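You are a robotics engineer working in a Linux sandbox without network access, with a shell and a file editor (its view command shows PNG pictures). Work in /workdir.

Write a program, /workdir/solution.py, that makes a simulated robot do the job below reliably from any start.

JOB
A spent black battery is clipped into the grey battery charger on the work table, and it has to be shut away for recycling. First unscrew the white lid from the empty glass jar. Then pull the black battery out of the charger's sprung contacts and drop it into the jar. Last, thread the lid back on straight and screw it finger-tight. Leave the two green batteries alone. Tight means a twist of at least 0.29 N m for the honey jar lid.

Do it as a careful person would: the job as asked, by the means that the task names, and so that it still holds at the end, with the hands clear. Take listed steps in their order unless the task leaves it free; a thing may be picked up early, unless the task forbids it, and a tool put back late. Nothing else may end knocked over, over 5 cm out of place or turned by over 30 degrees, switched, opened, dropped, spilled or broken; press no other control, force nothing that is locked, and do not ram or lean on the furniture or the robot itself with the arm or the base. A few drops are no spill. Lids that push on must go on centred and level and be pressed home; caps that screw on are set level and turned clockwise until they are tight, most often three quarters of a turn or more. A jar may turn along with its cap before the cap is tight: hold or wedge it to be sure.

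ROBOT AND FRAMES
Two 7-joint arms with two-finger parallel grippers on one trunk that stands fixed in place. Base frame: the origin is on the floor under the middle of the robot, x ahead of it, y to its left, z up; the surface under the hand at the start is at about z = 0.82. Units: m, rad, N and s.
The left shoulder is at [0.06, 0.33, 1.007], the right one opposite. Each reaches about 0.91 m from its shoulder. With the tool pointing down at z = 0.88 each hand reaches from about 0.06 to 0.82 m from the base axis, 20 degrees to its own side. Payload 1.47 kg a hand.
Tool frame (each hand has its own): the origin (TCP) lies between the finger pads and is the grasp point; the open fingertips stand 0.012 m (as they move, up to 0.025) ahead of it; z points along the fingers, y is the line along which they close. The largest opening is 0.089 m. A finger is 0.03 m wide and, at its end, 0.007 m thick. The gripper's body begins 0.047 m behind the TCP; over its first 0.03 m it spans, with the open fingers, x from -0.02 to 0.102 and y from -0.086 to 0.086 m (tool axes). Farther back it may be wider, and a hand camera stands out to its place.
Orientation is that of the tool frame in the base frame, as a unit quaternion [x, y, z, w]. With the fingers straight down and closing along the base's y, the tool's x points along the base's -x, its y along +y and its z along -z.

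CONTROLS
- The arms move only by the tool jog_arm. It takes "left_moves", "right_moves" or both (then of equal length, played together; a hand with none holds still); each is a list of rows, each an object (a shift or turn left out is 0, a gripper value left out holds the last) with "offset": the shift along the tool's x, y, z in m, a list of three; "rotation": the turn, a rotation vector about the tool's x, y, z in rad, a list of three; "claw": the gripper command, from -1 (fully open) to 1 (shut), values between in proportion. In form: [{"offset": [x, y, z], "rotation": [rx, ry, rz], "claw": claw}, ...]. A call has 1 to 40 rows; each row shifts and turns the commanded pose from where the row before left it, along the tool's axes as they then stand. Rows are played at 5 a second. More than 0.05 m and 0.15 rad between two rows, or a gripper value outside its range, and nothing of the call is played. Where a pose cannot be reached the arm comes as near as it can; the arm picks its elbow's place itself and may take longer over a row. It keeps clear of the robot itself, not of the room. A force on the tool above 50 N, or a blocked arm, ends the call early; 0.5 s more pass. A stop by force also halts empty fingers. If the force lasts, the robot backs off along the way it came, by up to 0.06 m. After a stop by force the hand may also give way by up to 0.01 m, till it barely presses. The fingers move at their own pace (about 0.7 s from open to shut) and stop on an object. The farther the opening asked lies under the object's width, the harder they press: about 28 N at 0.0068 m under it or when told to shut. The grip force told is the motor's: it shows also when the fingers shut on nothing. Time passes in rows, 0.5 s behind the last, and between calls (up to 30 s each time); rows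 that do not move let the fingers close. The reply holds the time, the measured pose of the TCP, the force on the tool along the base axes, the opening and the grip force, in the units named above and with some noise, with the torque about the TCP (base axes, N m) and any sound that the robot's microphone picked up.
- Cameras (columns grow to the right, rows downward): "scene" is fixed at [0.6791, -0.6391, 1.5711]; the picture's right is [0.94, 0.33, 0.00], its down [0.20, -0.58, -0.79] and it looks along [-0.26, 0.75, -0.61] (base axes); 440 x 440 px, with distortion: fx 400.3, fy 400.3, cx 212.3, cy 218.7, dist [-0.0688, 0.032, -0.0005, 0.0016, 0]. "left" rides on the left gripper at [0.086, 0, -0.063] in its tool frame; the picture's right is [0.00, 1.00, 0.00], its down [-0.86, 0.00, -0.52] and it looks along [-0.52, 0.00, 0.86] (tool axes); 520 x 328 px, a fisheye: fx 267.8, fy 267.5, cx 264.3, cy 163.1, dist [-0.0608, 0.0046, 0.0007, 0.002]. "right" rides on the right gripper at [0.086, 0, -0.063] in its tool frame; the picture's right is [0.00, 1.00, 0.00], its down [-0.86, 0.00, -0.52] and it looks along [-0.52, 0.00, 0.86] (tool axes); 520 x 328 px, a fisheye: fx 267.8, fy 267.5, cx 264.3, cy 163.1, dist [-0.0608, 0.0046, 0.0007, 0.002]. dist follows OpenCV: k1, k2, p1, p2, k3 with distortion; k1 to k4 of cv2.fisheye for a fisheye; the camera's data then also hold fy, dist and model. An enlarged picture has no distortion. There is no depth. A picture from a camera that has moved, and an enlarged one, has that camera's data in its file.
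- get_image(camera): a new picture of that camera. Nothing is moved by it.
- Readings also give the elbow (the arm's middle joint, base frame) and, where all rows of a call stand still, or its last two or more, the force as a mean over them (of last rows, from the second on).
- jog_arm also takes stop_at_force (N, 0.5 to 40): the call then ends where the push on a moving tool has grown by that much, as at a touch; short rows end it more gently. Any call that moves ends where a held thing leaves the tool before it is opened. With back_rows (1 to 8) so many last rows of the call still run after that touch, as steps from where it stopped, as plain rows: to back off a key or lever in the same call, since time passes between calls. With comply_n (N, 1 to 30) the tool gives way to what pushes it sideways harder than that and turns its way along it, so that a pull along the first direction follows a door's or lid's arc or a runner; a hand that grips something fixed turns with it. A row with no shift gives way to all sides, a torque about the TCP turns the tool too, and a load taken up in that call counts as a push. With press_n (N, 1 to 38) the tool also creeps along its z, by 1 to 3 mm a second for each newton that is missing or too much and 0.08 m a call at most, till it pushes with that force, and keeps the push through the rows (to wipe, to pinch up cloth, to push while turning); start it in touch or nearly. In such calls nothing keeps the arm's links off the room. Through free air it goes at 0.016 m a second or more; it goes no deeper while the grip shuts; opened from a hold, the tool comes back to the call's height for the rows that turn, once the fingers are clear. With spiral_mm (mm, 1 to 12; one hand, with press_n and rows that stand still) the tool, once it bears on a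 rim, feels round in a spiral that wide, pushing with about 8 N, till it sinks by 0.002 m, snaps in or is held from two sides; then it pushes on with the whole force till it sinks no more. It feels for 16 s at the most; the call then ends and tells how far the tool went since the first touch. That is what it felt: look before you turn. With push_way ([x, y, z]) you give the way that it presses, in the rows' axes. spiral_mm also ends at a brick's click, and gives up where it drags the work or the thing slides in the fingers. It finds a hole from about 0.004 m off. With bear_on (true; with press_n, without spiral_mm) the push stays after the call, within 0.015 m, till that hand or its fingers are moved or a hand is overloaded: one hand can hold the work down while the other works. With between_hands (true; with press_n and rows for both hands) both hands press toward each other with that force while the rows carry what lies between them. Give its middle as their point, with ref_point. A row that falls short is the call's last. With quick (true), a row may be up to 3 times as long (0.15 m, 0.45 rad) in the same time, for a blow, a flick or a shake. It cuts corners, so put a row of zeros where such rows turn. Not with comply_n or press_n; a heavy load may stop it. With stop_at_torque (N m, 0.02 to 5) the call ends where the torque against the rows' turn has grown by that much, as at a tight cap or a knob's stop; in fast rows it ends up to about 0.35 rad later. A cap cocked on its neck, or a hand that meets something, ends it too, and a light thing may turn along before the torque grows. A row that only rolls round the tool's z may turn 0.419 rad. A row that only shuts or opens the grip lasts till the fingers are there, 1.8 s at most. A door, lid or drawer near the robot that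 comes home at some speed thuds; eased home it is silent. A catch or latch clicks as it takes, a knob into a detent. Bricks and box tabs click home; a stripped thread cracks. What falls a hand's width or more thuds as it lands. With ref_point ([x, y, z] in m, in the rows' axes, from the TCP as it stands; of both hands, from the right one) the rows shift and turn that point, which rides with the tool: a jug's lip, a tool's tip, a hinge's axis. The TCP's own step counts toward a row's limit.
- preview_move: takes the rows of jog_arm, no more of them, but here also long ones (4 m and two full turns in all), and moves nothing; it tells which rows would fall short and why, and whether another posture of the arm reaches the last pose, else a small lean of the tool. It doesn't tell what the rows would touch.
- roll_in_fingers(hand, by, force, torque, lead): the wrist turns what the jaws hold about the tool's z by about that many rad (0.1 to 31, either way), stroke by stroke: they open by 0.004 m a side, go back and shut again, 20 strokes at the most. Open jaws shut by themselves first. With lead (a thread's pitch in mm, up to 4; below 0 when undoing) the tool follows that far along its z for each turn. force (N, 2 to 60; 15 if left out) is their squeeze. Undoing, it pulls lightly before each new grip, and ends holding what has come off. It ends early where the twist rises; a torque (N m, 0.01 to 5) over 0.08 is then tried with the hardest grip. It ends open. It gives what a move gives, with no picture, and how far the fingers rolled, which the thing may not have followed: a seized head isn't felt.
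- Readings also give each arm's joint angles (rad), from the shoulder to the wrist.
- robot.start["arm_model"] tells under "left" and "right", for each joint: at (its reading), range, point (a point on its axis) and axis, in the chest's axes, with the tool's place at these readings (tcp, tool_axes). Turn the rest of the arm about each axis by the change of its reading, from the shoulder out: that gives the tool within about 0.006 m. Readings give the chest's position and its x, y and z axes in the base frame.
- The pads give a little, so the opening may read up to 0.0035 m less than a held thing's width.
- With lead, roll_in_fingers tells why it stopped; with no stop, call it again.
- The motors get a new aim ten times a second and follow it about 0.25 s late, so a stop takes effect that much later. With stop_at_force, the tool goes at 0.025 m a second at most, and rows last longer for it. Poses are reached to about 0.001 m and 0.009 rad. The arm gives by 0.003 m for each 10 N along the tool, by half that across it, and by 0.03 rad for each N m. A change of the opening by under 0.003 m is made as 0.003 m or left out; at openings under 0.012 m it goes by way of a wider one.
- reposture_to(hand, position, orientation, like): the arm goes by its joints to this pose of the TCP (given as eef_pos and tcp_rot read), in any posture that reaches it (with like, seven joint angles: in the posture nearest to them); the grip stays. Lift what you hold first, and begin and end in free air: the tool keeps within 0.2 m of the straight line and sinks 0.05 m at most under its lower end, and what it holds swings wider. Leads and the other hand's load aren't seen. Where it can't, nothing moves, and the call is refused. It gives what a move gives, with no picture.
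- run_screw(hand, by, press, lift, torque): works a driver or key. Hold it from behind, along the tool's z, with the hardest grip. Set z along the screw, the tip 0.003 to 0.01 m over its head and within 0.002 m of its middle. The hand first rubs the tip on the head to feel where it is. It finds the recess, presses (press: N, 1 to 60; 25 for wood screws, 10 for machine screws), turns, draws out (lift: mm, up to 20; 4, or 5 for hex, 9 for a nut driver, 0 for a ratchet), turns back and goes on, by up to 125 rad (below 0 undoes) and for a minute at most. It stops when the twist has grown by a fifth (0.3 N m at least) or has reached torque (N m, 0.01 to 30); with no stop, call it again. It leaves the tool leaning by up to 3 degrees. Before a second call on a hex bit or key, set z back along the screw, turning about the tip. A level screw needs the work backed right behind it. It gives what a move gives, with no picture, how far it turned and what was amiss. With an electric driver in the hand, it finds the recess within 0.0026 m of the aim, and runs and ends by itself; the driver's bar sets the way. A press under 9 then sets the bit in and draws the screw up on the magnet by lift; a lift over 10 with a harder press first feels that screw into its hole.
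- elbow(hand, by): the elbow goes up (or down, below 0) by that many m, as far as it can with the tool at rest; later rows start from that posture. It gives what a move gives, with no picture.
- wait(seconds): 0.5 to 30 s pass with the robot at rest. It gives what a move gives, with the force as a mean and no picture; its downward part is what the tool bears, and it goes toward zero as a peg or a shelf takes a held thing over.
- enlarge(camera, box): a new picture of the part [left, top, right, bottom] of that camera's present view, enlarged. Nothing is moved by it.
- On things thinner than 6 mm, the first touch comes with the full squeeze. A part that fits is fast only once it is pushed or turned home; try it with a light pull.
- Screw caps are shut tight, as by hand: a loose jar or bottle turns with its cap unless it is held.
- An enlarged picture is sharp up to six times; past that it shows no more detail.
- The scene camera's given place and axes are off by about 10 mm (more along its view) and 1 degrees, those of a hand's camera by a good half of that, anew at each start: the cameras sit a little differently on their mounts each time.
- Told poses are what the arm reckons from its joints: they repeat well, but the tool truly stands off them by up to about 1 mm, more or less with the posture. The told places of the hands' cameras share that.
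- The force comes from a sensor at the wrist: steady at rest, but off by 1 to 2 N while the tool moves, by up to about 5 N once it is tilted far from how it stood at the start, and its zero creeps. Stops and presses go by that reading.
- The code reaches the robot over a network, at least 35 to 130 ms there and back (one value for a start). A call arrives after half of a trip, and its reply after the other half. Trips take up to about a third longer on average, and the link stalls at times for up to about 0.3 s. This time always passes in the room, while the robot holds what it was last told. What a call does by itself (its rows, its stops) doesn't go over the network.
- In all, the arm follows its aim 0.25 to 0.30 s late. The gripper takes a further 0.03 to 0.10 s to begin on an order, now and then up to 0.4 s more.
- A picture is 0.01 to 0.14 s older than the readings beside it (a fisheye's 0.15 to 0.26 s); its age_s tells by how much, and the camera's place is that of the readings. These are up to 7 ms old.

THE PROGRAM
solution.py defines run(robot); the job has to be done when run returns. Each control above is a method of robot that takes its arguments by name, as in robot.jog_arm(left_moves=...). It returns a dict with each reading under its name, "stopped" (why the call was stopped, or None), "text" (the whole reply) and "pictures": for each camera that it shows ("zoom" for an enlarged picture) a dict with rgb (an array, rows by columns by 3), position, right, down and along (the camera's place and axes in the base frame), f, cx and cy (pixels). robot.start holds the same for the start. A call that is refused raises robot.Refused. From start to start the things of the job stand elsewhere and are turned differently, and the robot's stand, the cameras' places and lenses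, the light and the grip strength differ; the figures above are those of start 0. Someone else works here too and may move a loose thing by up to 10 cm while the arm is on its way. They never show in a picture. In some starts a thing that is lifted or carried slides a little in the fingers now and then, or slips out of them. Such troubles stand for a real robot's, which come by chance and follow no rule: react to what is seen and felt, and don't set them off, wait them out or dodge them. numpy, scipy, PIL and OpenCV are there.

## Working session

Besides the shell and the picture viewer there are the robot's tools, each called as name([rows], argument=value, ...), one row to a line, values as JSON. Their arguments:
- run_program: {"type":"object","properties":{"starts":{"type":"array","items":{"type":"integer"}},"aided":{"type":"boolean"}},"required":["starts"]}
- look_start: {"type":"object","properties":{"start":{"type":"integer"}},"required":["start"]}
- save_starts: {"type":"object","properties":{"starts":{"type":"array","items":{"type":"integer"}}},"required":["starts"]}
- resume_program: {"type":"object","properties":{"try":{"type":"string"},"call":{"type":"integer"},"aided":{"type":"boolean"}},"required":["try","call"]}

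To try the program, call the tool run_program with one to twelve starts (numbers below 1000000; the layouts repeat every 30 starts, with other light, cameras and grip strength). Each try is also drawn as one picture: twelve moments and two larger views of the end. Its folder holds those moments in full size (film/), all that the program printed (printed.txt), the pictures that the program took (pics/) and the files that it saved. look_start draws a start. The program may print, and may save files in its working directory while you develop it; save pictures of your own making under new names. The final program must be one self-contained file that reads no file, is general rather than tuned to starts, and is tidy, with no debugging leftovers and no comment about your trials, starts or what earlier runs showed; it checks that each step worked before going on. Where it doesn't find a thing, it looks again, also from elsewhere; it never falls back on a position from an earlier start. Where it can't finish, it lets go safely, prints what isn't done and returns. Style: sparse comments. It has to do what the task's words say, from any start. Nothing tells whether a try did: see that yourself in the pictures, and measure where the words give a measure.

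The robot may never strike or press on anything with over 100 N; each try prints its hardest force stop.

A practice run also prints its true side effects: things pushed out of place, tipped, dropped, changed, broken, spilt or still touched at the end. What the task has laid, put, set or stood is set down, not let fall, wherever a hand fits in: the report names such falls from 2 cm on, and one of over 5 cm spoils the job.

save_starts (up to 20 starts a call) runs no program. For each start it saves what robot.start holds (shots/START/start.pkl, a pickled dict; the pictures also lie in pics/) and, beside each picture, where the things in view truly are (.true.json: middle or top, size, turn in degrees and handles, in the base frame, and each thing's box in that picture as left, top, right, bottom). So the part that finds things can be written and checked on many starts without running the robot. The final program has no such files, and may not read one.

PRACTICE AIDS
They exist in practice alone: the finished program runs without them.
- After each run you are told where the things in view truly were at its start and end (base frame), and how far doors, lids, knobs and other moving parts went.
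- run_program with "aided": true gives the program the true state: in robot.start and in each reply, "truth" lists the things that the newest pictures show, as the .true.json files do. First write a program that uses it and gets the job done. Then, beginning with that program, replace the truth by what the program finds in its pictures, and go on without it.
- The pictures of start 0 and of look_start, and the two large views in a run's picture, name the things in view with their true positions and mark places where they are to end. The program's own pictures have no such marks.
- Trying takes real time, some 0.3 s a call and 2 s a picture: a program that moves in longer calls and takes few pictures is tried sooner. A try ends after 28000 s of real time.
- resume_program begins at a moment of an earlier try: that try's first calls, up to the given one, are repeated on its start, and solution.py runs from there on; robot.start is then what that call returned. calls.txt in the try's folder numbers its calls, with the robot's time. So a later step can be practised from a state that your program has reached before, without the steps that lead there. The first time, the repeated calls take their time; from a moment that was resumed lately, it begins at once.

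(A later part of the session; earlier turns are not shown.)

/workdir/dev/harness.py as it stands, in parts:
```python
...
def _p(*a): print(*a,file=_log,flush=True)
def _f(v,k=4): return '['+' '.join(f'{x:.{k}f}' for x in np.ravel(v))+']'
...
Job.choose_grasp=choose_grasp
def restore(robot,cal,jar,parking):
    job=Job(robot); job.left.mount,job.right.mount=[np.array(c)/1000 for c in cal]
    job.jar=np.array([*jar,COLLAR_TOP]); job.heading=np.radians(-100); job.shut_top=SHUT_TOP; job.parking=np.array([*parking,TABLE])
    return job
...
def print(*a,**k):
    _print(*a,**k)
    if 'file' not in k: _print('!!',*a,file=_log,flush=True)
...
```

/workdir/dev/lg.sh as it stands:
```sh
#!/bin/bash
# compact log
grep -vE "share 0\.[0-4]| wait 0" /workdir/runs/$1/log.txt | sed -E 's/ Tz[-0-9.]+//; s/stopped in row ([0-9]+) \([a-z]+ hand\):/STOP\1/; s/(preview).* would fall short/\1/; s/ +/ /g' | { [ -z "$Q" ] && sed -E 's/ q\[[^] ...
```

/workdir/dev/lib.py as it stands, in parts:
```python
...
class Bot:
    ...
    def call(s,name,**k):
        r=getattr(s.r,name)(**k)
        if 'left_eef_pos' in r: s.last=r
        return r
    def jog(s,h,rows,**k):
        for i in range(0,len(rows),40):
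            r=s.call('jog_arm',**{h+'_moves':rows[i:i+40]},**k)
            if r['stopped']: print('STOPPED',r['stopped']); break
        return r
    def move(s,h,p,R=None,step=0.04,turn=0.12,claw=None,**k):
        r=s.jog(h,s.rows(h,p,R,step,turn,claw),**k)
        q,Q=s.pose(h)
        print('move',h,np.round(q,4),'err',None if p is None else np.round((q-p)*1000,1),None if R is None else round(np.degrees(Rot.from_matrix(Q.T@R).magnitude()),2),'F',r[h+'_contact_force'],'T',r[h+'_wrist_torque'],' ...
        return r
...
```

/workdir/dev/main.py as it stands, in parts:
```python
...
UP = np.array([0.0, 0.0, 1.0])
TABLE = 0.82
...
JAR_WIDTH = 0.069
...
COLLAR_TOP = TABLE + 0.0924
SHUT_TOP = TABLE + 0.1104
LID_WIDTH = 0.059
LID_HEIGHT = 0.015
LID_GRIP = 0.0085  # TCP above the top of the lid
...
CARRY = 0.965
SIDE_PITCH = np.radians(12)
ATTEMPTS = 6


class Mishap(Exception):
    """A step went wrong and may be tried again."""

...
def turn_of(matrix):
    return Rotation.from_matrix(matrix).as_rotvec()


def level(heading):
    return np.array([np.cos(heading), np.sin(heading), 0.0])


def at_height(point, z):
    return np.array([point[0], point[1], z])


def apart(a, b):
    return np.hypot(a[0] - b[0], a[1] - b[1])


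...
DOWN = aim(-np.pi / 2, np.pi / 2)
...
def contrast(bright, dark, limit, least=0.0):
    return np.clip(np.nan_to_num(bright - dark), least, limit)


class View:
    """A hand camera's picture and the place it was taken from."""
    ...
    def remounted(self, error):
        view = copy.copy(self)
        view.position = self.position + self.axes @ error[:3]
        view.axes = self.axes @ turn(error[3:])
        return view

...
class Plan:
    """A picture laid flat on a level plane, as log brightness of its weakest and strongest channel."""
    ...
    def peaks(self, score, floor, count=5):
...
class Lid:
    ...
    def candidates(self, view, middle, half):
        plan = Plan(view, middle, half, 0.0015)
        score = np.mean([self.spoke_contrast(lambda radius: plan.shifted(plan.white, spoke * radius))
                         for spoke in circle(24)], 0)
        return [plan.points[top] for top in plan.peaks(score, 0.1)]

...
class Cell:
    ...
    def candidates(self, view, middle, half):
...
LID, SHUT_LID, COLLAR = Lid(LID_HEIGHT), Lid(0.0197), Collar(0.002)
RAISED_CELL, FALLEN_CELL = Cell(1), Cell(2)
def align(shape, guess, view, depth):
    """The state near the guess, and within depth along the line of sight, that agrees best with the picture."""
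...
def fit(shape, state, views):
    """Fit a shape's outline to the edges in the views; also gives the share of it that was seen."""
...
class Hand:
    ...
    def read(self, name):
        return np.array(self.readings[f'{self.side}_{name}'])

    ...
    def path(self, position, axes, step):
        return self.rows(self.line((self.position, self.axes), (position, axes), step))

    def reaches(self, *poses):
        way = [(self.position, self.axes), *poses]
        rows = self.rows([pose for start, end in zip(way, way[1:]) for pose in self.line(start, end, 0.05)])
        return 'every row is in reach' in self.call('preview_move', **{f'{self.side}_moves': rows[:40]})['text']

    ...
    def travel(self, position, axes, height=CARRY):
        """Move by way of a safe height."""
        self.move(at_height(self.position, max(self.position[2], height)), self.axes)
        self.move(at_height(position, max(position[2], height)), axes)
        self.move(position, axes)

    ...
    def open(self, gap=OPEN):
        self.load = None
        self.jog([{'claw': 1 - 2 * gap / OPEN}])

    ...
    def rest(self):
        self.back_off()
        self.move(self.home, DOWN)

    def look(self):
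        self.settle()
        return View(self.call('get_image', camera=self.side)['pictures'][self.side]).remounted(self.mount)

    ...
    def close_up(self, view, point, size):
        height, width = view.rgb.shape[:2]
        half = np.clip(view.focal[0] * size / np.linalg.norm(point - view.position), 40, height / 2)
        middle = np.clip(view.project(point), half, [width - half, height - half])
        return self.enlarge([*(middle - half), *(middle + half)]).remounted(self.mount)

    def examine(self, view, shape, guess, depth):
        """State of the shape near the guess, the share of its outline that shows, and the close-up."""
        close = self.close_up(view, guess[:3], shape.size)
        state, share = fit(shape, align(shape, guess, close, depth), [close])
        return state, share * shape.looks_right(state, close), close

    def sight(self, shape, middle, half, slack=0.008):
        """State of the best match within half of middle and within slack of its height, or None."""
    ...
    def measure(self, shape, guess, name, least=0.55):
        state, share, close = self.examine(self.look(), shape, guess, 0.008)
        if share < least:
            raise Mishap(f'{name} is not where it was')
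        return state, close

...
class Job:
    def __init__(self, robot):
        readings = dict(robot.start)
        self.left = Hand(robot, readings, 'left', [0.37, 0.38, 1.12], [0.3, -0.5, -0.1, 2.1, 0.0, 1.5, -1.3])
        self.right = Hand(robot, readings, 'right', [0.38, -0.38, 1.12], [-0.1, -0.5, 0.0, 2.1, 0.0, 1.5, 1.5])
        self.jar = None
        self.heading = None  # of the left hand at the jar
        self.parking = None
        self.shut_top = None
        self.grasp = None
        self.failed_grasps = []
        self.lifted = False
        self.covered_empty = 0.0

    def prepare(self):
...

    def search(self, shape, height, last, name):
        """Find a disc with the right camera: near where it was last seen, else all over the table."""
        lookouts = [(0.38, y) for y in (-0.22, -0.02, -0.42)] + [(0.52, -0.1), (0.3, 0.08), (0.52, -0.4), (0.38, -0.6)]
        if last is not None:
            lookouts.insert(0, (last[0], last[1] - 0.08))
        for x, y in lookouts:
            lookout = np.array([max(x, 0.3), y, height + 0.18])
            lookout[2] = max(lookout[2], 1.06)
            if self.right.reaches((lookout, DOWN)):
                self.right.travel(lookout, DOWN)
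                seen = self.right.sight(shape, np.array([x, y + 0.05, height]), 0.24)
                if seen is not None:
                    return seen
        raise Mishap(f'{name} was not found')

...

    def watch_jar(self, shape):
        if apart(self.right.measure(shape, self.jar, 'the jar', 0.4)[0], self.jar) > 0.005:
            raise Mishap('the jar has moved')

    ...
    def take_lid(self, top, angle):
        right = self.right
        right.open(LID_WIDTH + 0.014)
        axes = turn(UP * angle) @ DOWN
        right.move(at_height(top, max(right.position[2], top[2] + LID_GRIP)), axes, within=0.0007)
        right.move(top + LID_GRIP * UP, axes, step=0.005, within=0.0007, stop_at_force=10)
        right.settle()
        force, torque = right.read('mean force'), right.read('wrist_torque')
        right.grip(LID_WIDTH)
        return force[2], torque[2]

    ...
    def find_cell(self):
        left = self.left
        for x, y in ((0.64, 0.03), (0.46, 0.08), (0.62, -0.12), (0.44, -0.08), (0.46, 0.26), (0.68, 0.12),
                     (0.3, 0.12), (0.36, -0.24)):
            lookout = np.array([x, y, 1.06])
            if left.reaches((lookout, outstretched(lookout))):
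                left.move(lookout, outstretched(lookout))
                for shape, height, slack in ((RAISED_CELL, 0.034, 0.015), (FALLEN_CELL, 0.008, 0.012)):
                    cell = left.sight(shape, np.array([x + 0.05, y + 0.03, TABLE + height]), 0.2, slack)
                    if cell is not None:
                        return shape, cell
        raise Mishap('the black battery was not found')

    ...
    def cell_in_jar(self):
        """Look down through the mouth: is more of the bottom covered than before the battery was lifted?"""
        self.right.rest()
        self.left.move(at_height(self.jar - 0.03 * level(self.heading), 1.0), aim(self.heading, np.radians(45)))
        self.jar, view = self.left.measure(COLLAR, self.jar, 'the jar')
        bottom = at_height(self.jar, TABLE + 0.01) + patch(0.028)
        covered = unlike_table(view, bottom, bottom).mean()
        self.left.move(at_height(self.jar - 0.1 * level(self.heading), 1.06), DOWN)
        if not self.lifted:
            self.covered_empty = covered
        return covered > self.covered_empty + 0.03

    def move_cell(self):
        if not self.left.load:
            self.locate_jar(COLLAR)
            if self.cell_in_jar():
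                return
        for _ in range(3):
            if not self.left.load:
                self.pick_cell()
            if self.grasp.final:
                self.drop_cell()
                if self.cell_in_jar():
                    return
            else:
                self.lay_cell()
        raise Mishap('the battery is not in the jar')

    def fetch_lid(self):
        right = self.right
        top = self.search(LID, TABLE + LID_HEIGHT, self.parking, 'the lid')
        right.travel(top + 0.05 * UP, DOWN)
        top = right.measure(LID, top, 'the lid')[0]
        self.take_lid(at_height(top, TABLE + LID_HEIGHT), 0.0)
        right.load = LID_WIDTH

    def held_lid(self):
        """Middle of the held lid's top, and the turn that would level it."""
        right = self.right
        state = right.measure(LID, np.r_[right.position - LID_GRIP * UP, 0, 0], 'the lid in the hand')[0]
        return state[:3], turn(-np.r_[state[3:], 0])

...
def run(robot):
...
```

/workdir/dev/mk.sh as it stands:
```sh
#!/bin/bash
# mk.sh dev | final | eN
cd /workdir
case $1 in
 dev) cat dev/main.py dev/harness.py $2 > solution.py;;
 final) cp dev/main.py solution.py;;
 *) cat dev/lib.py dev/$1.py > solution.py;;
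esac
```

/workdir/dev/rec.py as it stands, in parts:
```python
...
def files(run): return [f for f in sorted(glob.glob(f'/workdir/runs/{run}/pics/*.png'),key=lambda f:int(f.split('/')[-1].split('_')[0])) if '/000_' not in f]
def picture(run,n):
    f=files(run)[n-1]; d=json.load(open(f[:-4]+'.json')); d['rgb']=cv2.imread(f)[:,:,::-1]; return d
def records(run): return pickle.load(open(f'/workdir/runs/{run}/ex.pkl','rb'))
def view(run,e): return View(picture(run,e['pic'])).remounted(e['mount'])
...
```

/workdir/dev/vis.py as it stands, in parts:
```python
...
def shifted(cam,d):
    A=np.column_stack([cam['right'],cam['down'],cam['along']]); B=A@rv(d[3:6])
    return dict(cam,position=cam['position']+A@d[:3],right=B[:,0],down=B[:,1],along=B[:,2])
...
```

```bash
cd /workdir/dev; python rec.py 022_start122:46,48,74 022_start123:75; W=160 bash lg.sh 022_start122 | grep -B5 -A16 "pic74"
```

```text
 267.3 take_lid r jog_ 9 p[0.3609 -0.2577 0.8441] g0.0728 F[0.1 -0.9 -0.3] 
 268.2 take_lid r jog_ 1 p[0.3610 -0.2587 0.8430] g0.0728 F[-0.2 -0.6 -0.2] 
 270.9 take_lid r jog_ 1 p[0.3611 -0.2586 0.8431] g0.0592 F[-0.3 -0.8 -0.5] 
 274.3 seat_lid r jog_ 4 p[0.3611 -0.2584 0.9651] g0.0592 F[0.5 -0.7 -0.9] lid@[-0 0 15] tilt0 
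 276.1 seat_lid r jog_ 6 p[0.2590 -0.1112 0.9656] g0.0588 F[0.2 -0.7 -0.2] lid@[-0 -0 16] tilt0 
 SEE lid r pic74 [0.2607 -0.1164 0.9553 0.1703 0.0747] share 0.64 err[1.7 -5.4 -0.7] tilt0
 278.9 seat_lid r jog_ 2 p[0.2576 -0.1046 0.9553] g0.0588 F[0.3 -0.2 -1.1] lid@[-0 1 15] tilt11 
 279.8 seat_lid r jog_ 1 p[0.2571 -0.1046 0.9546] g0.0588 F[0.3 -0.3 -0.6] lid@[-0 0 16] tilt11 
 281.6 seat_lid r jog_12 p[0.2566 -0.1042 0.9495] g0.0588 F[-0.3 -0.4 -0.1] lid@[0 -0 16] tilt11 STOP6 the force on the tool changed by as much as was asked; th
 298.8 seat_lid r jog_ 2 p[0.2583 -0.1106 0.9450] g0.0588 F[-0.6 3.3 4.4] lid@[-0 0 15] tilt9 
 299.7 screw_on r jog_ 1 p[0.2583 -0.1107 0.9449] g0.0588 F[0.3 3.0 6.5] 
 302.3 screw_on r jog_10 p[0.2591 -0.1107 0.9419] g0.0585 F[1.5 1.9 2.2] 
 304.4 take_lid r jog_ 1 p[0.2595 -0.1101 0.9420] g0.0728 F[0.4 -0.6 -0.6] 
 306.9 take_lid r jog_ 9 p[0.2586 -0.1136 0.9397] g0.0728 F[0.1 -0.3 -0.9] 
 307.8 take_lid r jog_ 1 p[0.2592 -0.1109 0.9432] g0.0728 F[0.2 -0.5 -0.9] 
 308.6 take_lid r jog_ 1 p[0.2605 -0.1107 0.9421] g0.0728 F[0.5 -0.6 -0.4] 
 309.5 take_lid r jog_ 1 p[0.2597 -0.1121 0.9422] g0.0728 F[0.5 -0.6 -0.3] 
 310.3 take_lid r jog_ 1 p[0.2595 -0.1109 0.9434] g0.0728 F[0.2 -0.7 -0.5] 
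 311.2 take_lid r jog_ 1 p[0.2594 -0.1110 0.9421] g0.0728 F[0.7 -0.4 -0.5] 
 313.9 take_lid r jog_ 1 p[0.2595 -0.1117 0.9421] g0.0588 F[-1.0 0.8 -0.6] 
 316.4 screw_on r jog_ 3 p[0.2595 -0.1114 0.9420] g0.0588 F[-2.4 0.0 0.0] 
 317.7 screw_on r jog_ 3 p[0.2592 -0.1113 0.9419] g0.0588 F[-1.0 -0.7 -0.6] 
```

View /workdir/dev/v.png

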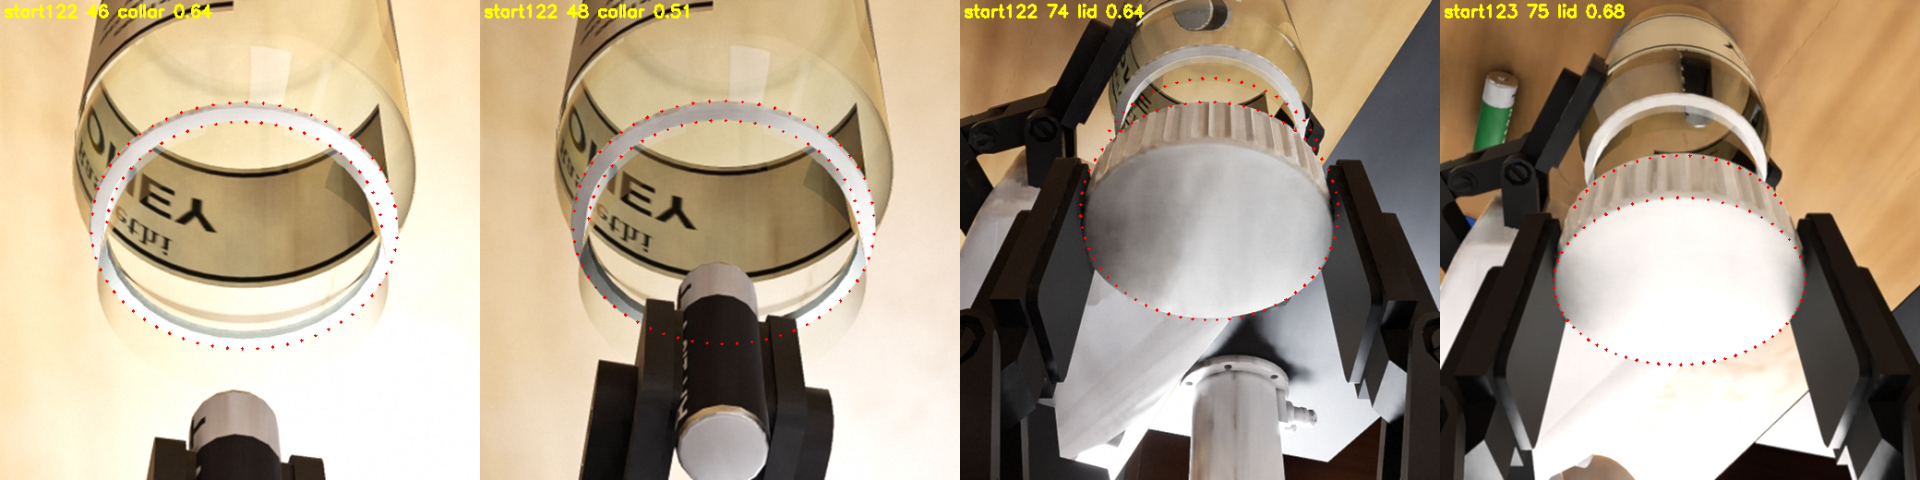

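```bash
cd /workdir/dev; cat > t10.py <<'EOF'
import sys,os
from rec import *
from multiprocessing import Pool
def one(run):
  out=[]
  if not os.path.isdir(f'/workdir/runs/{run}/pics') or len(files(run))<20: return out
  for e in records(run):
    if e['name']!='lid' or len(e['guess'])!=5 or not e['truth']: continue
    c=np.array(e['truth']['centre'])+[0,0,0.007]; v=view(run,e); s=f"{run[4:]} {e['pic']} tilt{e['truth']['tilt']}"
    for g in (e['guess'][:3],e['guess']):
      x,sh=fit(LID,align(LID,g,v,0.008),[v]); s+=f" | {sh:.2f} {np.round((x[:3]-c)*1000,1)} {np.round(x[3:],2)}"
    out.append(s)
  return out
if __name__=='__main__':
  runs=[d.split('/')[-1] for p in sys.argv[1:] for d in sorted(glob.glob('../runs/'+p))]
  for r in Pool(2).map(one,runs):
    for l in r: print(l)
EOF
python t10.py '01[47]_*' '02[12]_*'
```

```text
start119 71 tilt0 | 0.77 [-0.   0.5 -0.7] [] | 0.80 [ 0.1  0.3 -0.5] [-0.01  0.  ]
start120 74 tilt1 | 0.81 [-0.1  1.9 -1.6] [] | 0.81 [-0.   1.9 -1.6] [-0.  0.]
start121 101 tilt0 | 0.80 [-0.   2.1 -0.4] [] | 0.90 [ 0.   1.8 -0.1] [-0.01 -0.  ]
start122 74 tilt0 | 0.79 [-0.2  0.7 -0.3] [] | 0.64 [ 1.7 -5.4 -0.7] [0.17 0.07]
start123 75 tilt0 | 0.67 [-1.4  1.7 -1.7] [] | 0.68 [-1.3  1.4 -1.4] [-0.01 -0.  ]
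start124 73 tilt0 | 0.79 [-0.6  0.7 -0.9] [] | 0.88 [-0.5  0.5 -0.7] [-0. -0.]
start125 91 tilt0 | 0.70 [-0.3  1.9 -0.7] [] | 0.83 [-0.2  1.3 -0.2] [-0.01 -0.01]
start126 74 tilt1 | 0.80 [-1.1  0.9 -1.4] [] | 0.80 [-1.2  1.  -1.6] [ 0.02 -0.01]
start127 130 tilt0 | 0.74 [-0.7  0.3 -1.1] [] | 0.89 [-0.5 -0.1 -0.2] [-0.03 -0.01]
start128 84 tilt0 | 0.78 [-0.5  1.1 -0.7] [] | 0.79 [-0.6  1.1 -1. ] [ 0.01 -0.  ]
start129 75 tilt1 | 0.85 [-0.3  0.6  0.2] [] | 0.91 [-0.7  0.9 -0.2] [ 0.01 -0.01]
```

```bash
cd /workdir; cp dev/main.py dev/main_v2.py; python - <<'EOF'
s=open('dev/main.py').read()
def rep(a,b):
    global s
    assert s.count(a)==1,a
    s=s.replace(a,b)
# in-jar check: fixed threshold
rep('''        """Look down through the mouth: is more of the bottom covered than before the battery was lifted?"""
''','''        """Look down through the mouth for something that covers part of the clear bottom."""
''')
rep('''        if not self.lifted:
            self.covered_empty = covered
        return covered > self.covered_empty + 0.03
''','''        return covered > 0.035
''')
rep('''        self.covered_empty = 0.0
''','')
rep('''        if not self.left.load:
            self.locate_jar(COLLAR)
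            if self.cell_in_jar():
                return
''','''        if self.lifted and not self.left.load:
            self.locate_jar(COLLAR)
            if self.cell_in_jar():
                return
        self.right.rest()
''')
# search with a second, closer look
old=s[s.index("    def search(self, shape"):s.index("    def watch_jar")]
rep(old,'''    def search(self, shape, height, last, vantage, name):
        """Find a disc, first near where it was last seen, and leave the right hand at the vantage from it."""
        right = self.right
        nearby = [] if last is None else [(last[0], last[1] - 0.08)]
        for x, y in nearby + DISC_LOOKOUTS:
            lookout = np.array([max(x, 0.3), y, max(height + 0.18, 1.06)])
            if not right.reaches((lookout, DOWN)):
                continue
            right.travel(lookout, DOWN)
            seen = right.sight(shape, np.array([x, y + 0.05, height]), 0.24)
            if seen is not None and right.reaches((seen + vantage, DOWN)):
                right.travel(seen + vantage, DOWN)
                seen, share, _ = right.examine(right.look(), shape, seen, 0.008)
                if share > 0.55:
                    return seen
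        raise Mishap(f'{name} was not found')

    def locate_jar(self, shape):
        height = COLLAR_TOP if shape is COLLAR else SHUT_TOP
        self.jar = self.search(shape, height, self.jar, [0, -0.09, 1.06 - height], 'the jar')

''')
rep('''        right = self.right
        top = self.search(LID, TABLE + LID_HEIGHT, self.parking, 'the lid')
        right.travel(top + 0.05 * UP, DOWN)
        top = right.measure(LID, top, 'the lid')[0]
        self.take_lid(at_height(top, TABLE + LID_HEIGHT), 0.0)
        right.load = LID_WIDTH
''','''        top = self.search(LID, TABLE + LID_HEIGHT, self.parking, 0.05 * UP, 'the lid')
        self.take_lid(at_height(top, TABLE + LID_HEIGHT), 0.0)
        self.right.load = LID_WIDTH
''')
rep('''        for x, y in ((0.64, 0.03), (0.46, 0.08), (0.62, -0.12), (0.44, -0.08), (0.46, 0.26), (0.68, 0.12),
                     (0.3, 0.12), (0.36, -0.24)):
''','''        for x, y in itertools.islice(self.cell_lookouts, len(CELL_LOOKOUTS)):
''')
rep('''        self.grasp = None
''','''        self.cell_lookouts = itertools.cycle(CELL_LOOKOUTS)
        self.grasp = None
''')
rep('''ATTEMPTS = 6
''','''ATTEMPTS = 6
DISC_LOOKOUTS = [(0.38, -0.22), (0.38, -0.02), (0.38, -0.42), (0.52, -0.1), (0.3, 0.08), (0.52, -0.4), (0.38, -0.6)]
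CELL_LOOKOUTS = [(0.64, 0.03), (0.58, 0.1), (0.46, 0.08), (0.62, -0.12), (0.44, -0.08), (0.46, 0.26), (0.68, 0.12),
                 (0.3, 0.12), (0.36, -0.24)]
''')
rep('''        state = right.measure(LID, np.r_[right.position - LID_GRIP * UP, 0, 0], 'the lid in the hand')[0]
        return''','''        guess = np.r_[right.position - LID_GRIP * UP, 0, 0]
        close = right.close_up(right.look(), guess[:3], LID.size)
        starts = np.r_[align(LID, guess[:3], close, 0.008), 0, 0], align(LID, guess, close, 0.008)
        state, share = max((fit(LID, start, [close]) for start in starts),
                           key=lambda found: found[1] - 0.3 * np.linalg.norm(found[0][3:]))
        if share < 0.55:
            raise Mishap('the lid is not to be made out in the hand')
        return''')
open('dev/main.py','w').write(s)
h=open('dev/harness.py').read()
h=h.replace("def restore(","""_hl=Job.held_lid
def held_lid(self):
    top,lev=_hl(self); t=_S['truth'].get('lid')
    _p('     HELD pic',_S['pics'],_f(turn_of(lev),3),('err'+_f((top-np.array(t['centre'])-[0,0,0.007])*1000,1)+f" tilt{t['tilt']}") if t else ''); return top,lev
Job.held_lid=held_lid
def restore(""")
open('dev/harness.py','w').write(h)
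EOF
grep -n "CAL" runs/022_start120/log.txt; grep -n -E "seat_lid|park_lid" runs/022_start120/log.txt | cut -c1-100; sed -n 1,3p runs/022_start120/calls.txt
```

```text
12:     CAL [-3.0 -1.5 9.5 -4.0 -8.8 -2.6] 0.94
21:     CAL [-3.1 6.8 9.9 -4.2 13.2 1.3] 0.97
94: 133.4 park_lid    r jog_ 5 p[0.3777 -0.2370 0.9650] g0.0589 F[0.3 -0.2 0.3] Tz-0.01 q[-0.1 -0.5 
95: 134.7 park_lid    r jog_ 3 p[0.3777 -0.2362 0.8629] g0.0589 F[0.2 -0.5 0.1] Tz0.00 q[-0.1 -0.3 0
96: 138.5 park_lid    r jog_20 p[0.3781 -0.2362 0.8431] g0.0589 F[0.5 -0.7 0.8] Tz-0.01 q[-0.1 -0.3 
97: 139.5 park_lid    r jog_ 1 p[0.3781 -0.2362 0.8431] g0.0791 F[0.5 -0.4 0.6] Tz-0.01 q[-0.1 -0.3 
98: 140.8 park_lid    r jog_ 3 p[0.3779 -0.2360 0.9134] g0.0791 F[0.5 -0.3 0.5] Tz0.00 q[-0.1 -0.4 0
99: 142.1 park_lid    r jog_ 3 p[0.3779 -0.2363 1.0001] g0.0791 F[0.5 -0.5 0.3] Tz-0.01 q[-0.1 -0.5 
100: 143.2 park_lid    r jog_ 1 p[0.3780 -0.2360 1.0002] g0.0888 F[0.2 -0.5 0.2] Tz-0.01 q[-0.1 -0.5
215: 270.7 seat_lid    r jog_ 4 p[0.3783 -0.2356 0.9645] g0.0589 F[0.3 0.0 0.0] Tz0.00 q[-0.1 -0.5 0
216: 272.4 seat_lid    r jog_ 5 p[0.3748 -0.0859 0.9648] g0.0589 F[0.1 -0.4 0.1] Tz0.00 q[0.0 -0.3 0
219: 275.1 seat_lid    r jog_ 1 p[0.3756 -0.0871 0.9562] g0.0589 F[0.1 0.1 0.3] Tz-0.01 q[-0.0 -0.3 
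220: 277.9 seat_lid    r jog_12 p[0.3754 -0.0871 0.9432] g0.0589 F[0.1 0.0 1.0] Tz0.02 q[-0.0 -0.3 0
1 2.2 s jog_arm
2 4.2 s jog_arm
3 6.6 s reposture_to
```

```bash
cd /workdir; grep -n " 270.7 s" runs/022_start120/calls.txt; cat > dev/x_lid.py <<'EOF'

def run(robot):
    job=restore(robot,([-3.0,-1.5,9.5,-4.0,-8.8,-2.6],[-3.1,6.8,9.9,-4.2,13.2,1.3]),(0.375,-0.087),(0.378,-0.236))
    r=job.right; job.left.load=JAR_WIDTH; r.load=LID_WIDTH
    for y in (-0.24,-0.19,-0.16,-0.135):
        r.travel(np.array([0.378,-0.26,CARRY]),DOWN)
        rows=r.path(np.array([0.378,y+0.03,CARRY]),DOWN,0.02); r.load=None
        rows[max(len(rows)-3,0)]['claw']=-0.6
        r.jog(rows); r.call('wait',seconds=2); r.move(np.array([0.378,-0.28,1.06]),DOWN); r.open(); r.look()
        t=_S['truth'].get('lid'); print('drop',y,t and (t['centre'],t['tilt']))
        if t and t['tilt']>20: return
        try: job.fetch_lid()
        except Mishap as m: print(m); return
EOF
bash dev/mk.sh dev dev/x_lid.py
```

```text
257:257 270.7 s jog_arm
```

resume_program(try="022_start120", call=257, aided=true)

```text
start 120: the program ran to its end; ended at 306 s after 32 calls; force stops 0; side effects: preserve is still touched; picture: runs/023_start120/film.png
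truly, at the start (base frame, m): honey jar middle [0.378, -0.088, 0.874], turned 74.0 degrees; alkaline battery middle [0.765, 0.08, 0.853], turned 90.0 degrees; honey jar lid middle [0.378, -0.088, 0.924], turned 74.0 degrees; rechargeable battery middle [0.529, 0.05, 0.827], turned -91.0 degrees; expired library card middle [0.55, 0.16, 0.82], turned -100.0 degrees; rechargeable battery middle [0.574, 0.05, 0.827], turned -98.0 degrees; test bay sprung contact middle [0.635, -0.036, 0.851], slid to -0.0 (shut 0.0, open 0.005); coloured pencil middle [0.633, -0.21, 0.824], turned 179.0 degrees; coloured pencil middle [0.633, -0.17, 0.824], turned 179.0 degrees; coloured pencil middle [0.633, -0.25, 0.824], turned 178.0 degrees
truly, at the end (base frame, m): honey jar middle [0.375, -0.088, 0.874], turned 72.0 degrees; alkaline battery middle [0.383, -0.089, 0.831], turned 88.0 degrees; honey jar lid middle [0.327, -0.225, 0.827], turned -133.0 degrees; rechargeable battery middle [0.529, 0.05, 0.827], turned -91.0 degrees; rechargeable battery middle [0.574, 0.05, 0.827], turned -98.0 degrees; test bay sprung contact middle [0.635, -0.036, 0.851], slid to -0.0 (shut 0.0, open 0.005); coloured pencil middle [0.633, -0.17, 0.824], turned 179.0 degrees; coloured pencil middle [0.633, -0.21, 0.824], turned 179.0 degrees; battery tester middle [0.67, -0.06, 0.838], turned -90.0 degrees; battery tester test button middle [0.675, -0.06, 0.847], slid to -0.0 (shut 0.0, open 0.003); expired library card middle [0.55, 0.16, 0.82], turned -100.0 degrees; coloured pencil middle [0.633, -0.25, 0.824], turned 178.0 degrees; mobile phone middle [0.63, -0.35, 0.824], turned -100.0 degrees; coin middle [0.572, -0.47, 0.821], turned -173.0 degrees; expired pool card middle [0.66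, 0.16, 0.82], turned -82.0 degrees; coin middle [0.565, -0.529, 0.821], turned 120.0 degrees
truly, parts that move: test bay sprung contact slides from 0 (shut) to 5 (open) mm: -0 at the start, -0 to -0 on the way, -0 at the end; card shredder power switch slides from 0 (shut) to 12 (open) mm: 0 at the start, 0 to 0 on the way, 0 at the end; battery tester test button slides from 0 (shut) to 3 (open) mm: -0 at the start, -0 to -0 on the way, -0 at the end; front charging bay sprung contact slides from 0 (shut) to 5 (open) mm: -0 at the start, -0 to -0 on the way, -0 at the end; back charging bay sprung contact slides from 0 (shut) to 5 (open) mm: -0 at the start, -0 to -0 on the way, -0 at the end; shredder bin slides from 0 (shut) to 100 (open) mm: 0 at the start, 0 to 0 on the way, 0 at the end; sharpener shavings drawer slides from 0 (shut) to 45 (open) mm: -0 at the start, -0 to -0 on the way, -0 at the end
drop -0.24 ([0.38, -0.263, 0.827], 0)
drop -0.19 ([0.327, -0.225, 0.827], 180)
```

```bash
cd /workdir; for r in runs/01[47]_* runs/02[12]_*; do echo ${r#runs/} $(grep -oE "(lid|cell)@\[[^]]*\]" $r/log.txt | sed -E 's/@\[(-?[0-9]+) (-?[0-9]+) (-?[0-9]+)\]/ \1 \2 \3/' | awk '{k=substr($1,1,1); d=($2-x)^2+($3-y)^2+($4-z)^2; if(k!=p||d>12){printf "%s(%d,%d,%d) ",k,$2,$3,$4}; p=k;x=$2;y=$3;z=$4}'); done; W=130 bash dev/lg.sh 022_start127 | grep -E "SEE (cell|fallen)|find_cell|GRASP"
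```

```text
014_start102 l(0,0,17) c(-2,-1,22) l(0,0,16)
014_start103 l(0,0,15) c(1,0,22) l(2,0,15)
014_start104 l(0,0,16) c(-1,0,23) l(0,0,16)
014_start105 l(-1,0,16) c(-2,0,22) l(0,0,15)
017_start106 l(1,0,16) c(1,0,21) l(-1,0,10)
017_start107 l(-1,-1,15) c(-1,0,22) c(-14,10,141) c(-2,0,22) l(-1,-1,16)
017_start108 l(-1,1,16) c(0,1,21) l(0,0,16)
017_start109 l(0,0,16) c(-2,-1,21) l(0,0,16)
017_start110 l(0,1,17) c(1,0,21) l(0,1,16)
017_start111 l(1,1,16) c(-2,0,22) l(1,1,17)
017_start112 l(1,0,16) c(-1,1,23) c(26,211,70)
017_start113 l(0,0,15) c(1,0,21) l(-1,0,16)
017_start114 l(1,0,17) c(-1,0,20)
017_start115 l(0,0,15) c(0,0,20) l(0,0,16)
021_start116 l(1,1,16) c(-2,1,22) l(1,0,16)
021_start117 l(0,1,16) l(0,0,12) c(-2,0,21) l(0,0,16) l(0,0,10) l(0,1,2) l(1,0,-4) l(0,0,17) l(0,1,9)
021_start118 l(0,1,17) c(0,0,22) l(0,1,17)
021_start144 l(0,0,15) c(-3,0,20) l(1,0,16)
022_start119 l(-1,0,16) c(0,1,21) l(0,0,15)
022_start120 l(0,0,15) c(2,1,22) l(1,0,16)
022_start121 l(0,0,16) c(-3,0,22) c(-4,22,139) c(-2,0,20) l(1,0,16)
022_start122 l(1,0,17) c(-2,0,22) l(0,0,15)
022_start123 l(0,0,15) c(-3,0,22) l(1,0,16)
022_start124 l(0,0,15) c(0,1,22) l(0,0,16)
022_start125 l(-1,0,17) c(-2,0,21) l(0,0,15)
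022_start126 l(0,0,16) c(-1,0,22) l(0,0,16)
022_start127 l(-1,0,14) c(-2,0,21) l(-1,0,15)
022_start128 l(1,0,15) c(0,0,22) l(1,0,16)
022_start129 l(1,1,16) c(-1,1,22) l(1,0,16)
 159.1 find_cell l jog_ 7 p[0.6401 0.0288 1.0596] g0.0888 F[-0.4 0.4 -0.8] 
 SEE cell l pic33 [0.7725 0.1079 0.8700 4.7531] share 0.50 err[7.5 -22.1 17.0] tilt0
 SEE fallen l pic37 [0.7661 0.1294 0.8504 1.5715] share 0.71 err[1.1 -0.6 -2.6] tilt0
 168.1 find_cell l jog_ 6 p[0.4600 0.0807 1.0593] g0.0888 F[-0.2 0.3 -0.2] 
 177.5 find_cell l jog_ 8 p[0.6211 -0.1191 1.0606] g0.0888 F[-0.2 0.2 -0.5] 
 186.1 find_cell l jog_ 6 p[0.4396 -0.0800 1.0601] g0.0888 F[-0.3 0.3 -0.1] 
 196.6 find_cell l jog_10 p[0.4612 0.2601 1.0601] g0.0888 F[0.0 0.2 -0.1] 
 206.1 find_cell l jog_ 8 p[0.6803 0.1209 1.0616] g0.0888 F[-0.7 0.4 -0.9] 
 SEE cell l pic88 [0.7661 0.1291 0.8511 1.5758] share 0.95 err[1.1 -0.9 -1.9] tilt0
 SEE cell l pic90 [0.7659 0.1289 0.8516 1.5772] share 0.90 err[0.9 -1.1 -1.4] tilt0
 GRASP w0.0145 s0 z[0.34 0.00 -0.94] x[0.01 -1.00 0.00] final True cost 0.00 best 0.00
 SEE cell l pic92 [0.7656 0.1296 0.8516 1.5754] share 0.90 err[0.6 -0.4 -1.4] tilt0
 GRASP w0.0145 s0 z[0.34 0.00 -0.94] x[0.00 -1.00 0.00] final True cost 0.00 best 0.00
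 SEE cell l pic94 [0.7655 0.1296 0.8518 1.5754] share 0.86 err[0.5 -0.4 -1.2] tilt0
 SEE cell l pic96 [0.7653 0.1307 0.8516 1.5716] share 0.83 err[0.3 0.7 -1.4] tilt0
```

```bash
cd /workdir/dev; python rec.py 022_start127:31,33,37; grep "SEE" ../runs/022_start127/log.txt | sed -n 14,26p | cut -c1-110
```

```text
     SEE cell l pic32 [0.5641 0.1863 0.8496 0.8165] share 0.33 err[-200.9 56.3 -3.4] tilt0
     SEE cell l pic33 [0.7725 0.1079 0.8700 4.7531] share 0.50 err[7.5 -22.1 17.0] tilt0
     SEE fallen l pic35 [0.5520 0.1931 0.8315 3.9065] share 0.36 err[-213.0 63.1 -21.5] tilt0
     SEE fallen l pic36 [0.5648 0.1908 0.8503 -0.0730] share 0.38 err[-200.2 60.8 -2.7] tilt0
     SEE fallen l pic37 [0.7661 0.1294 0.8504 1.5715] share 0.71 err[1.1 -0.6 -2.6] tilt0
     SEE fallen l pic38 [0.5518 0.1948 0.8419 3.3541] share 0.12 err[-213.2 64.8 -11.1] tilt0
     SEE fallen l pic39 [0.7894 0.1562 0.8373 2.9119] share 0.31 err[24.4 26.2 -15.7] tilt0
     SEE cell l pic41 [0.3093 0.2639 0.8468 3.8360] share 0.21 err[-455.7 133.9 -6.2] tilt0
     SEE cell l pic42 [0.3086 0.2698 0.8376 3.2349] share 0.21 err[-456.4 139.8 -15.4] tilt0
     SEE cell l pic43 [0.3288 0.2543 0.8610 0.6876] share 0.19 err[-436.2 124.3 8.0] tilt0
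     SEE cell l pic44 [0.5453 0.0725 0.8441 0.2346] share 0.00 err[-219.7 -57.5 -8.9] tilt0
     SEE cell l pic45 [0.5741 0.0994 0.8263 4.5883] share 0.00 err[-190.9 -30.6 -26.7] tilt0
     SEE fallen l pic47 [0.3014 0.3030 0.8088 0.6957] share 0.21 err[-463.6 173.0 -44.2] tilt0
```

View /workdir/dev/v.png

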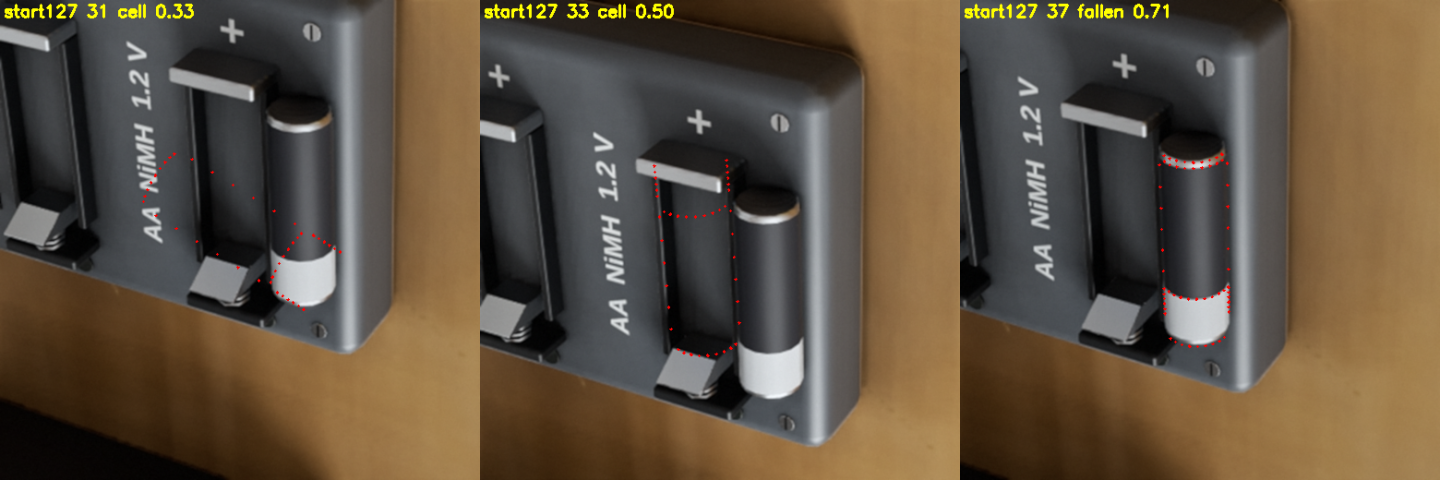

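```bash
cd /workdir/dev; cat > t11.py <<'EOF'
import sys,os
from rec import *
import main
def firsts(run):
    R=records(run); F=files(run); seen=set()
    for e in R:
        if e['name']!='cell' or not e['truth'] or e['depth']<0.01 or e['truth']['centre'][2]<0.85: continue
        n=e['pic']
        while 'zoom' in F[n-1]: n-=1
        if n in seen: continue
        seen.add(n); yield e,View(picture(run,n)).remounted(e['mount']),n
if __name__=='__main__':
  for d in sorted(glob.glob('../runs/022_*'))+sorted(glob.glob('../runs/02[4-9]_*')):
    run=d.split('/')[-1]
    for e,v,n in firsts(run):
        p=e['pose'][0]; c=np.array(e['truth']['centre'])
        C=RAISED_CELL.candidates(v,np.array([p[0]+0.05,p[1]+0.03,TABLE+0.034]),0.2)
        r=[i for i,g in enumerate(C) if apart(g,c)<0.009 and abs(g[3]-np.pi/2)<0.3]
        print(run[4:],n,np.round(p[:2],2),c[:2],'rank',r,'of',len(C))
EOF
python t11.py
```

```text
start119 28 [0.64 0.03] [0.815 0.08 ] rank [0] of 5
start120 28 [0.64 0.03] [0.765 0.08 ] rank [0] of 5
start121 34 [0.64 0.03] [0.715 0.03 ] rank [2] of 5
start122 31 [0.64 0.03] [0.715 0.08 ] rank [0] of 5
start123 32 [0.64 0.03] [0.815 0.03 ] rank [0] of 5
start124 28 [0.64 0.03] [0.815 0.13 ] rank [2] of 5
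start125 44 [0.64 0.03] [0.765 0.08 ] rank [2] of 5
start126 28 [0.64 0.03] [0.765 0.13 ] rank [2] of 5
start127 28 [0.64 0.03] [0.765 0.13 ] rank [] of 5
start127 40 [0.46 0.08] [0.765 0.13 ] rank [] of 5
start127 52 [ 0.62 -0.12] [0.765 0.13 ] rank [] of 5
start127 64 [ 0.44 -0.08] [0.765 0.13 ] rank [] of 5
start127 76 [0.46 0.26] [0.765 0.13 ] rank [] of 5
start127 87 [0.68 0.12] [0.765 0.13 ] rank [0] of 5
start128 37 [0.64 0.03] [0.765 0.08 ] rank [0] of 5
start129 28 [0.64 0.03] [0.765 0.13 ] rank [0] of 5
```

```bash
cd /workdir/dev; cat > t12.py <<'EOF'
from t11 import *
def scores(view,middle,half,w,w2):
        plan = Plan(view, middle + 0.004 * UP, half, 0.001)
        unprinted = np.ones((3, 3))
        pale, dark = cv2.dilate(plan.white, unprinted), cv2.erode(plan.light, unprinted)
        headings = np.linspace(0, 2 * np.pi, 48, endpoint=False)
        S = []
        for heading in headings:
            def at(layer, along, across=0.0):
                return plan.shifted(layer, level(heading) * along + level(heading + np.pi / 2) * across)
            band = np.min([at(pale, 0.0165, b) for b in (-0.005, 0.005)], 0)
            B=np.array([[at(dark, a, b) for a in (-0.018, -0.006, 0.007)] for b in (-0.005, 0.005)])
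            body = B.max((0,1))
            score = contrast(band, body, 1.0, -1.0) + contrast(at(plan.light, -0.024), body, 0.6)
            for side in (-0.0115, 0.0115):
                score += 0.5 * contrast(band, at(plan.white, 0.0165, side), 0.6)
                score += 0.25 * sum(contrast(at(plan.light, a, side), body, 0.5) for a in (-0.015, 0.003))
            score-=w*np.nan_to_num(np.ptp(B,axis=1).mean(0))
            score+=w2*contrast(band,at(plan.white,0.029),0.6)
            S.append(score)
        best = np.argmax(S, 0); M=np.max(S,0)
        return [(np.r_[plan.points[top] - 0.004 * UP, headings[best[top]]],M[top]) for top in plan.peaks(M, 0.8,10)]
def job(a):
    run,e,n,h=a; v=View(picture(run,n)).remounted(e['mount']); p=e['pose'][0]; c=np.array(e['truth']['centre']); s=f"{run[9:]} {n:3d} {np.round(p[:2],2)} {c[:2]}"
    for w,w2 in ((0,0),(0.5,0),(1,0),(0,0.5),(0.5,0.5),(1,0.5)):
        C=scores(v,np.array([p[0]+0.05,p[1]+0.03,TABLE+h]),0.2,w,w2)
        r=[(i,round(float(m),1)) for i,(g,m) in enumerate(C) if apart(g,c)<0.009 and np.cos(g[3]-np.radians(e['truth']['yaw']))>0.955]
        s+=f" | {r[0] if r else '-'}"
    return s
if __name__=='__main__':
  from multiprocessing import Pool
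  J=[]
  for d in sorted(glob.glob('../runs/022_*')):
    run=d.split('/')[-1]
    J+=[(run,e,n,0.034) for e,v,n in firsts(run) if e['pose'][0][0]>0.6]
  e=[e for e in records('022_start121') if e['pic']==59][0]; J.append(('022_start121',e,58,0.008))
  for s in Pool(2).map(job,J): print(s)
EOF
python t12.py
```

```text
119  28 [0.64 0.03] [0.815 0.08 ] | (0, 2.4) | (0, 2.4) | (0, 2.4) | (0, 2.7) | (0, 2.7) | (0, 2.7)
120  28 [0.64 0.03] [0.765 0.08 ] | (0, 2.3) | (0, 2.3) | (0, 2.2) | (0, 2.6) | (0, 2.6) | (0, 2.5)
121  34 [0.64 0.03] [0.715 0.03 ] | (2, 2.2) | (1, 2.2) | (1, 2.1) | (0, 2.5) | (0, 2.5) | (0, 2.4)
122  31 [0.64 0.03] [0.715 0.08 ] | (0, 2.4) | (0, 2.4) | (0, 2.3) | (0, 2.7) | (0, 2.7) | (0, 2.6)
123  32 [0.64 0.03] [0.815 0.03 ] | (0, 2.5) | (0, 2.4) | (0, 2.4) | (0, 2.8) | (0, 2.7) | (0, 2.7)
124  28 [0.64 0.03] [0.815 0.13 ] | (2, 2.2) | (0, 2.2) | (0, 2.1) | (1, 2.5) | (0, 2.5) | (0, 2.4)
125  44 [0.64 0.03] [0.765 0.08 ] | (2, 2.2) | (1, 2.2) | (0, 2.1) | (2, 2.5) | (1, 2.5) | (0, 2.4)
126  28 [0.64 0.03] [0.765 0.13 ] | (2, 2.2) | (0, 2.2) | (0, 2.1) | (0, 2.5) | (0, 2.5) | (0, 2.4)
127  28 [0.64 0.03] [0.765 0.13 ] | (6, 1.9) | (4, 1.8) | (3, 1.8) | (6, 2.2) | (5, 2.1) | (2, 2.1)
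127  52 [ 0.62 -0.12] [0.765 0.13 ] | - | - | - | - | - | -
127  87 [0.68 0.12] [0.765 0.13 ] | (0, 2.4) | (0, 2.4) | (0, 2.3) | (0, 2.7) | (0, 2.7) | (0, 2.6)
128  37 [0.64 0.03] [0.765 0.08 ] | (0, 2.5) | (0, 2.4) | (0, 2.4) | (0, 2.8) | (0, 2.7) | (0, 2.7)
129  28 [0.64 0.03] [0.765 0.13 ] | (0, 2.4) | (0, 2.3) | (1, 2.3) | (0, 2.7) | (0, 2.6) | (1, 2.6)
121  58 [0.64 0.03] [0.664 0.053] | (1, 2.3) | (0, 2.2) | (0, 2.2) | (0, 2.6) | (0, 2.5) | (0, 2.5)
```

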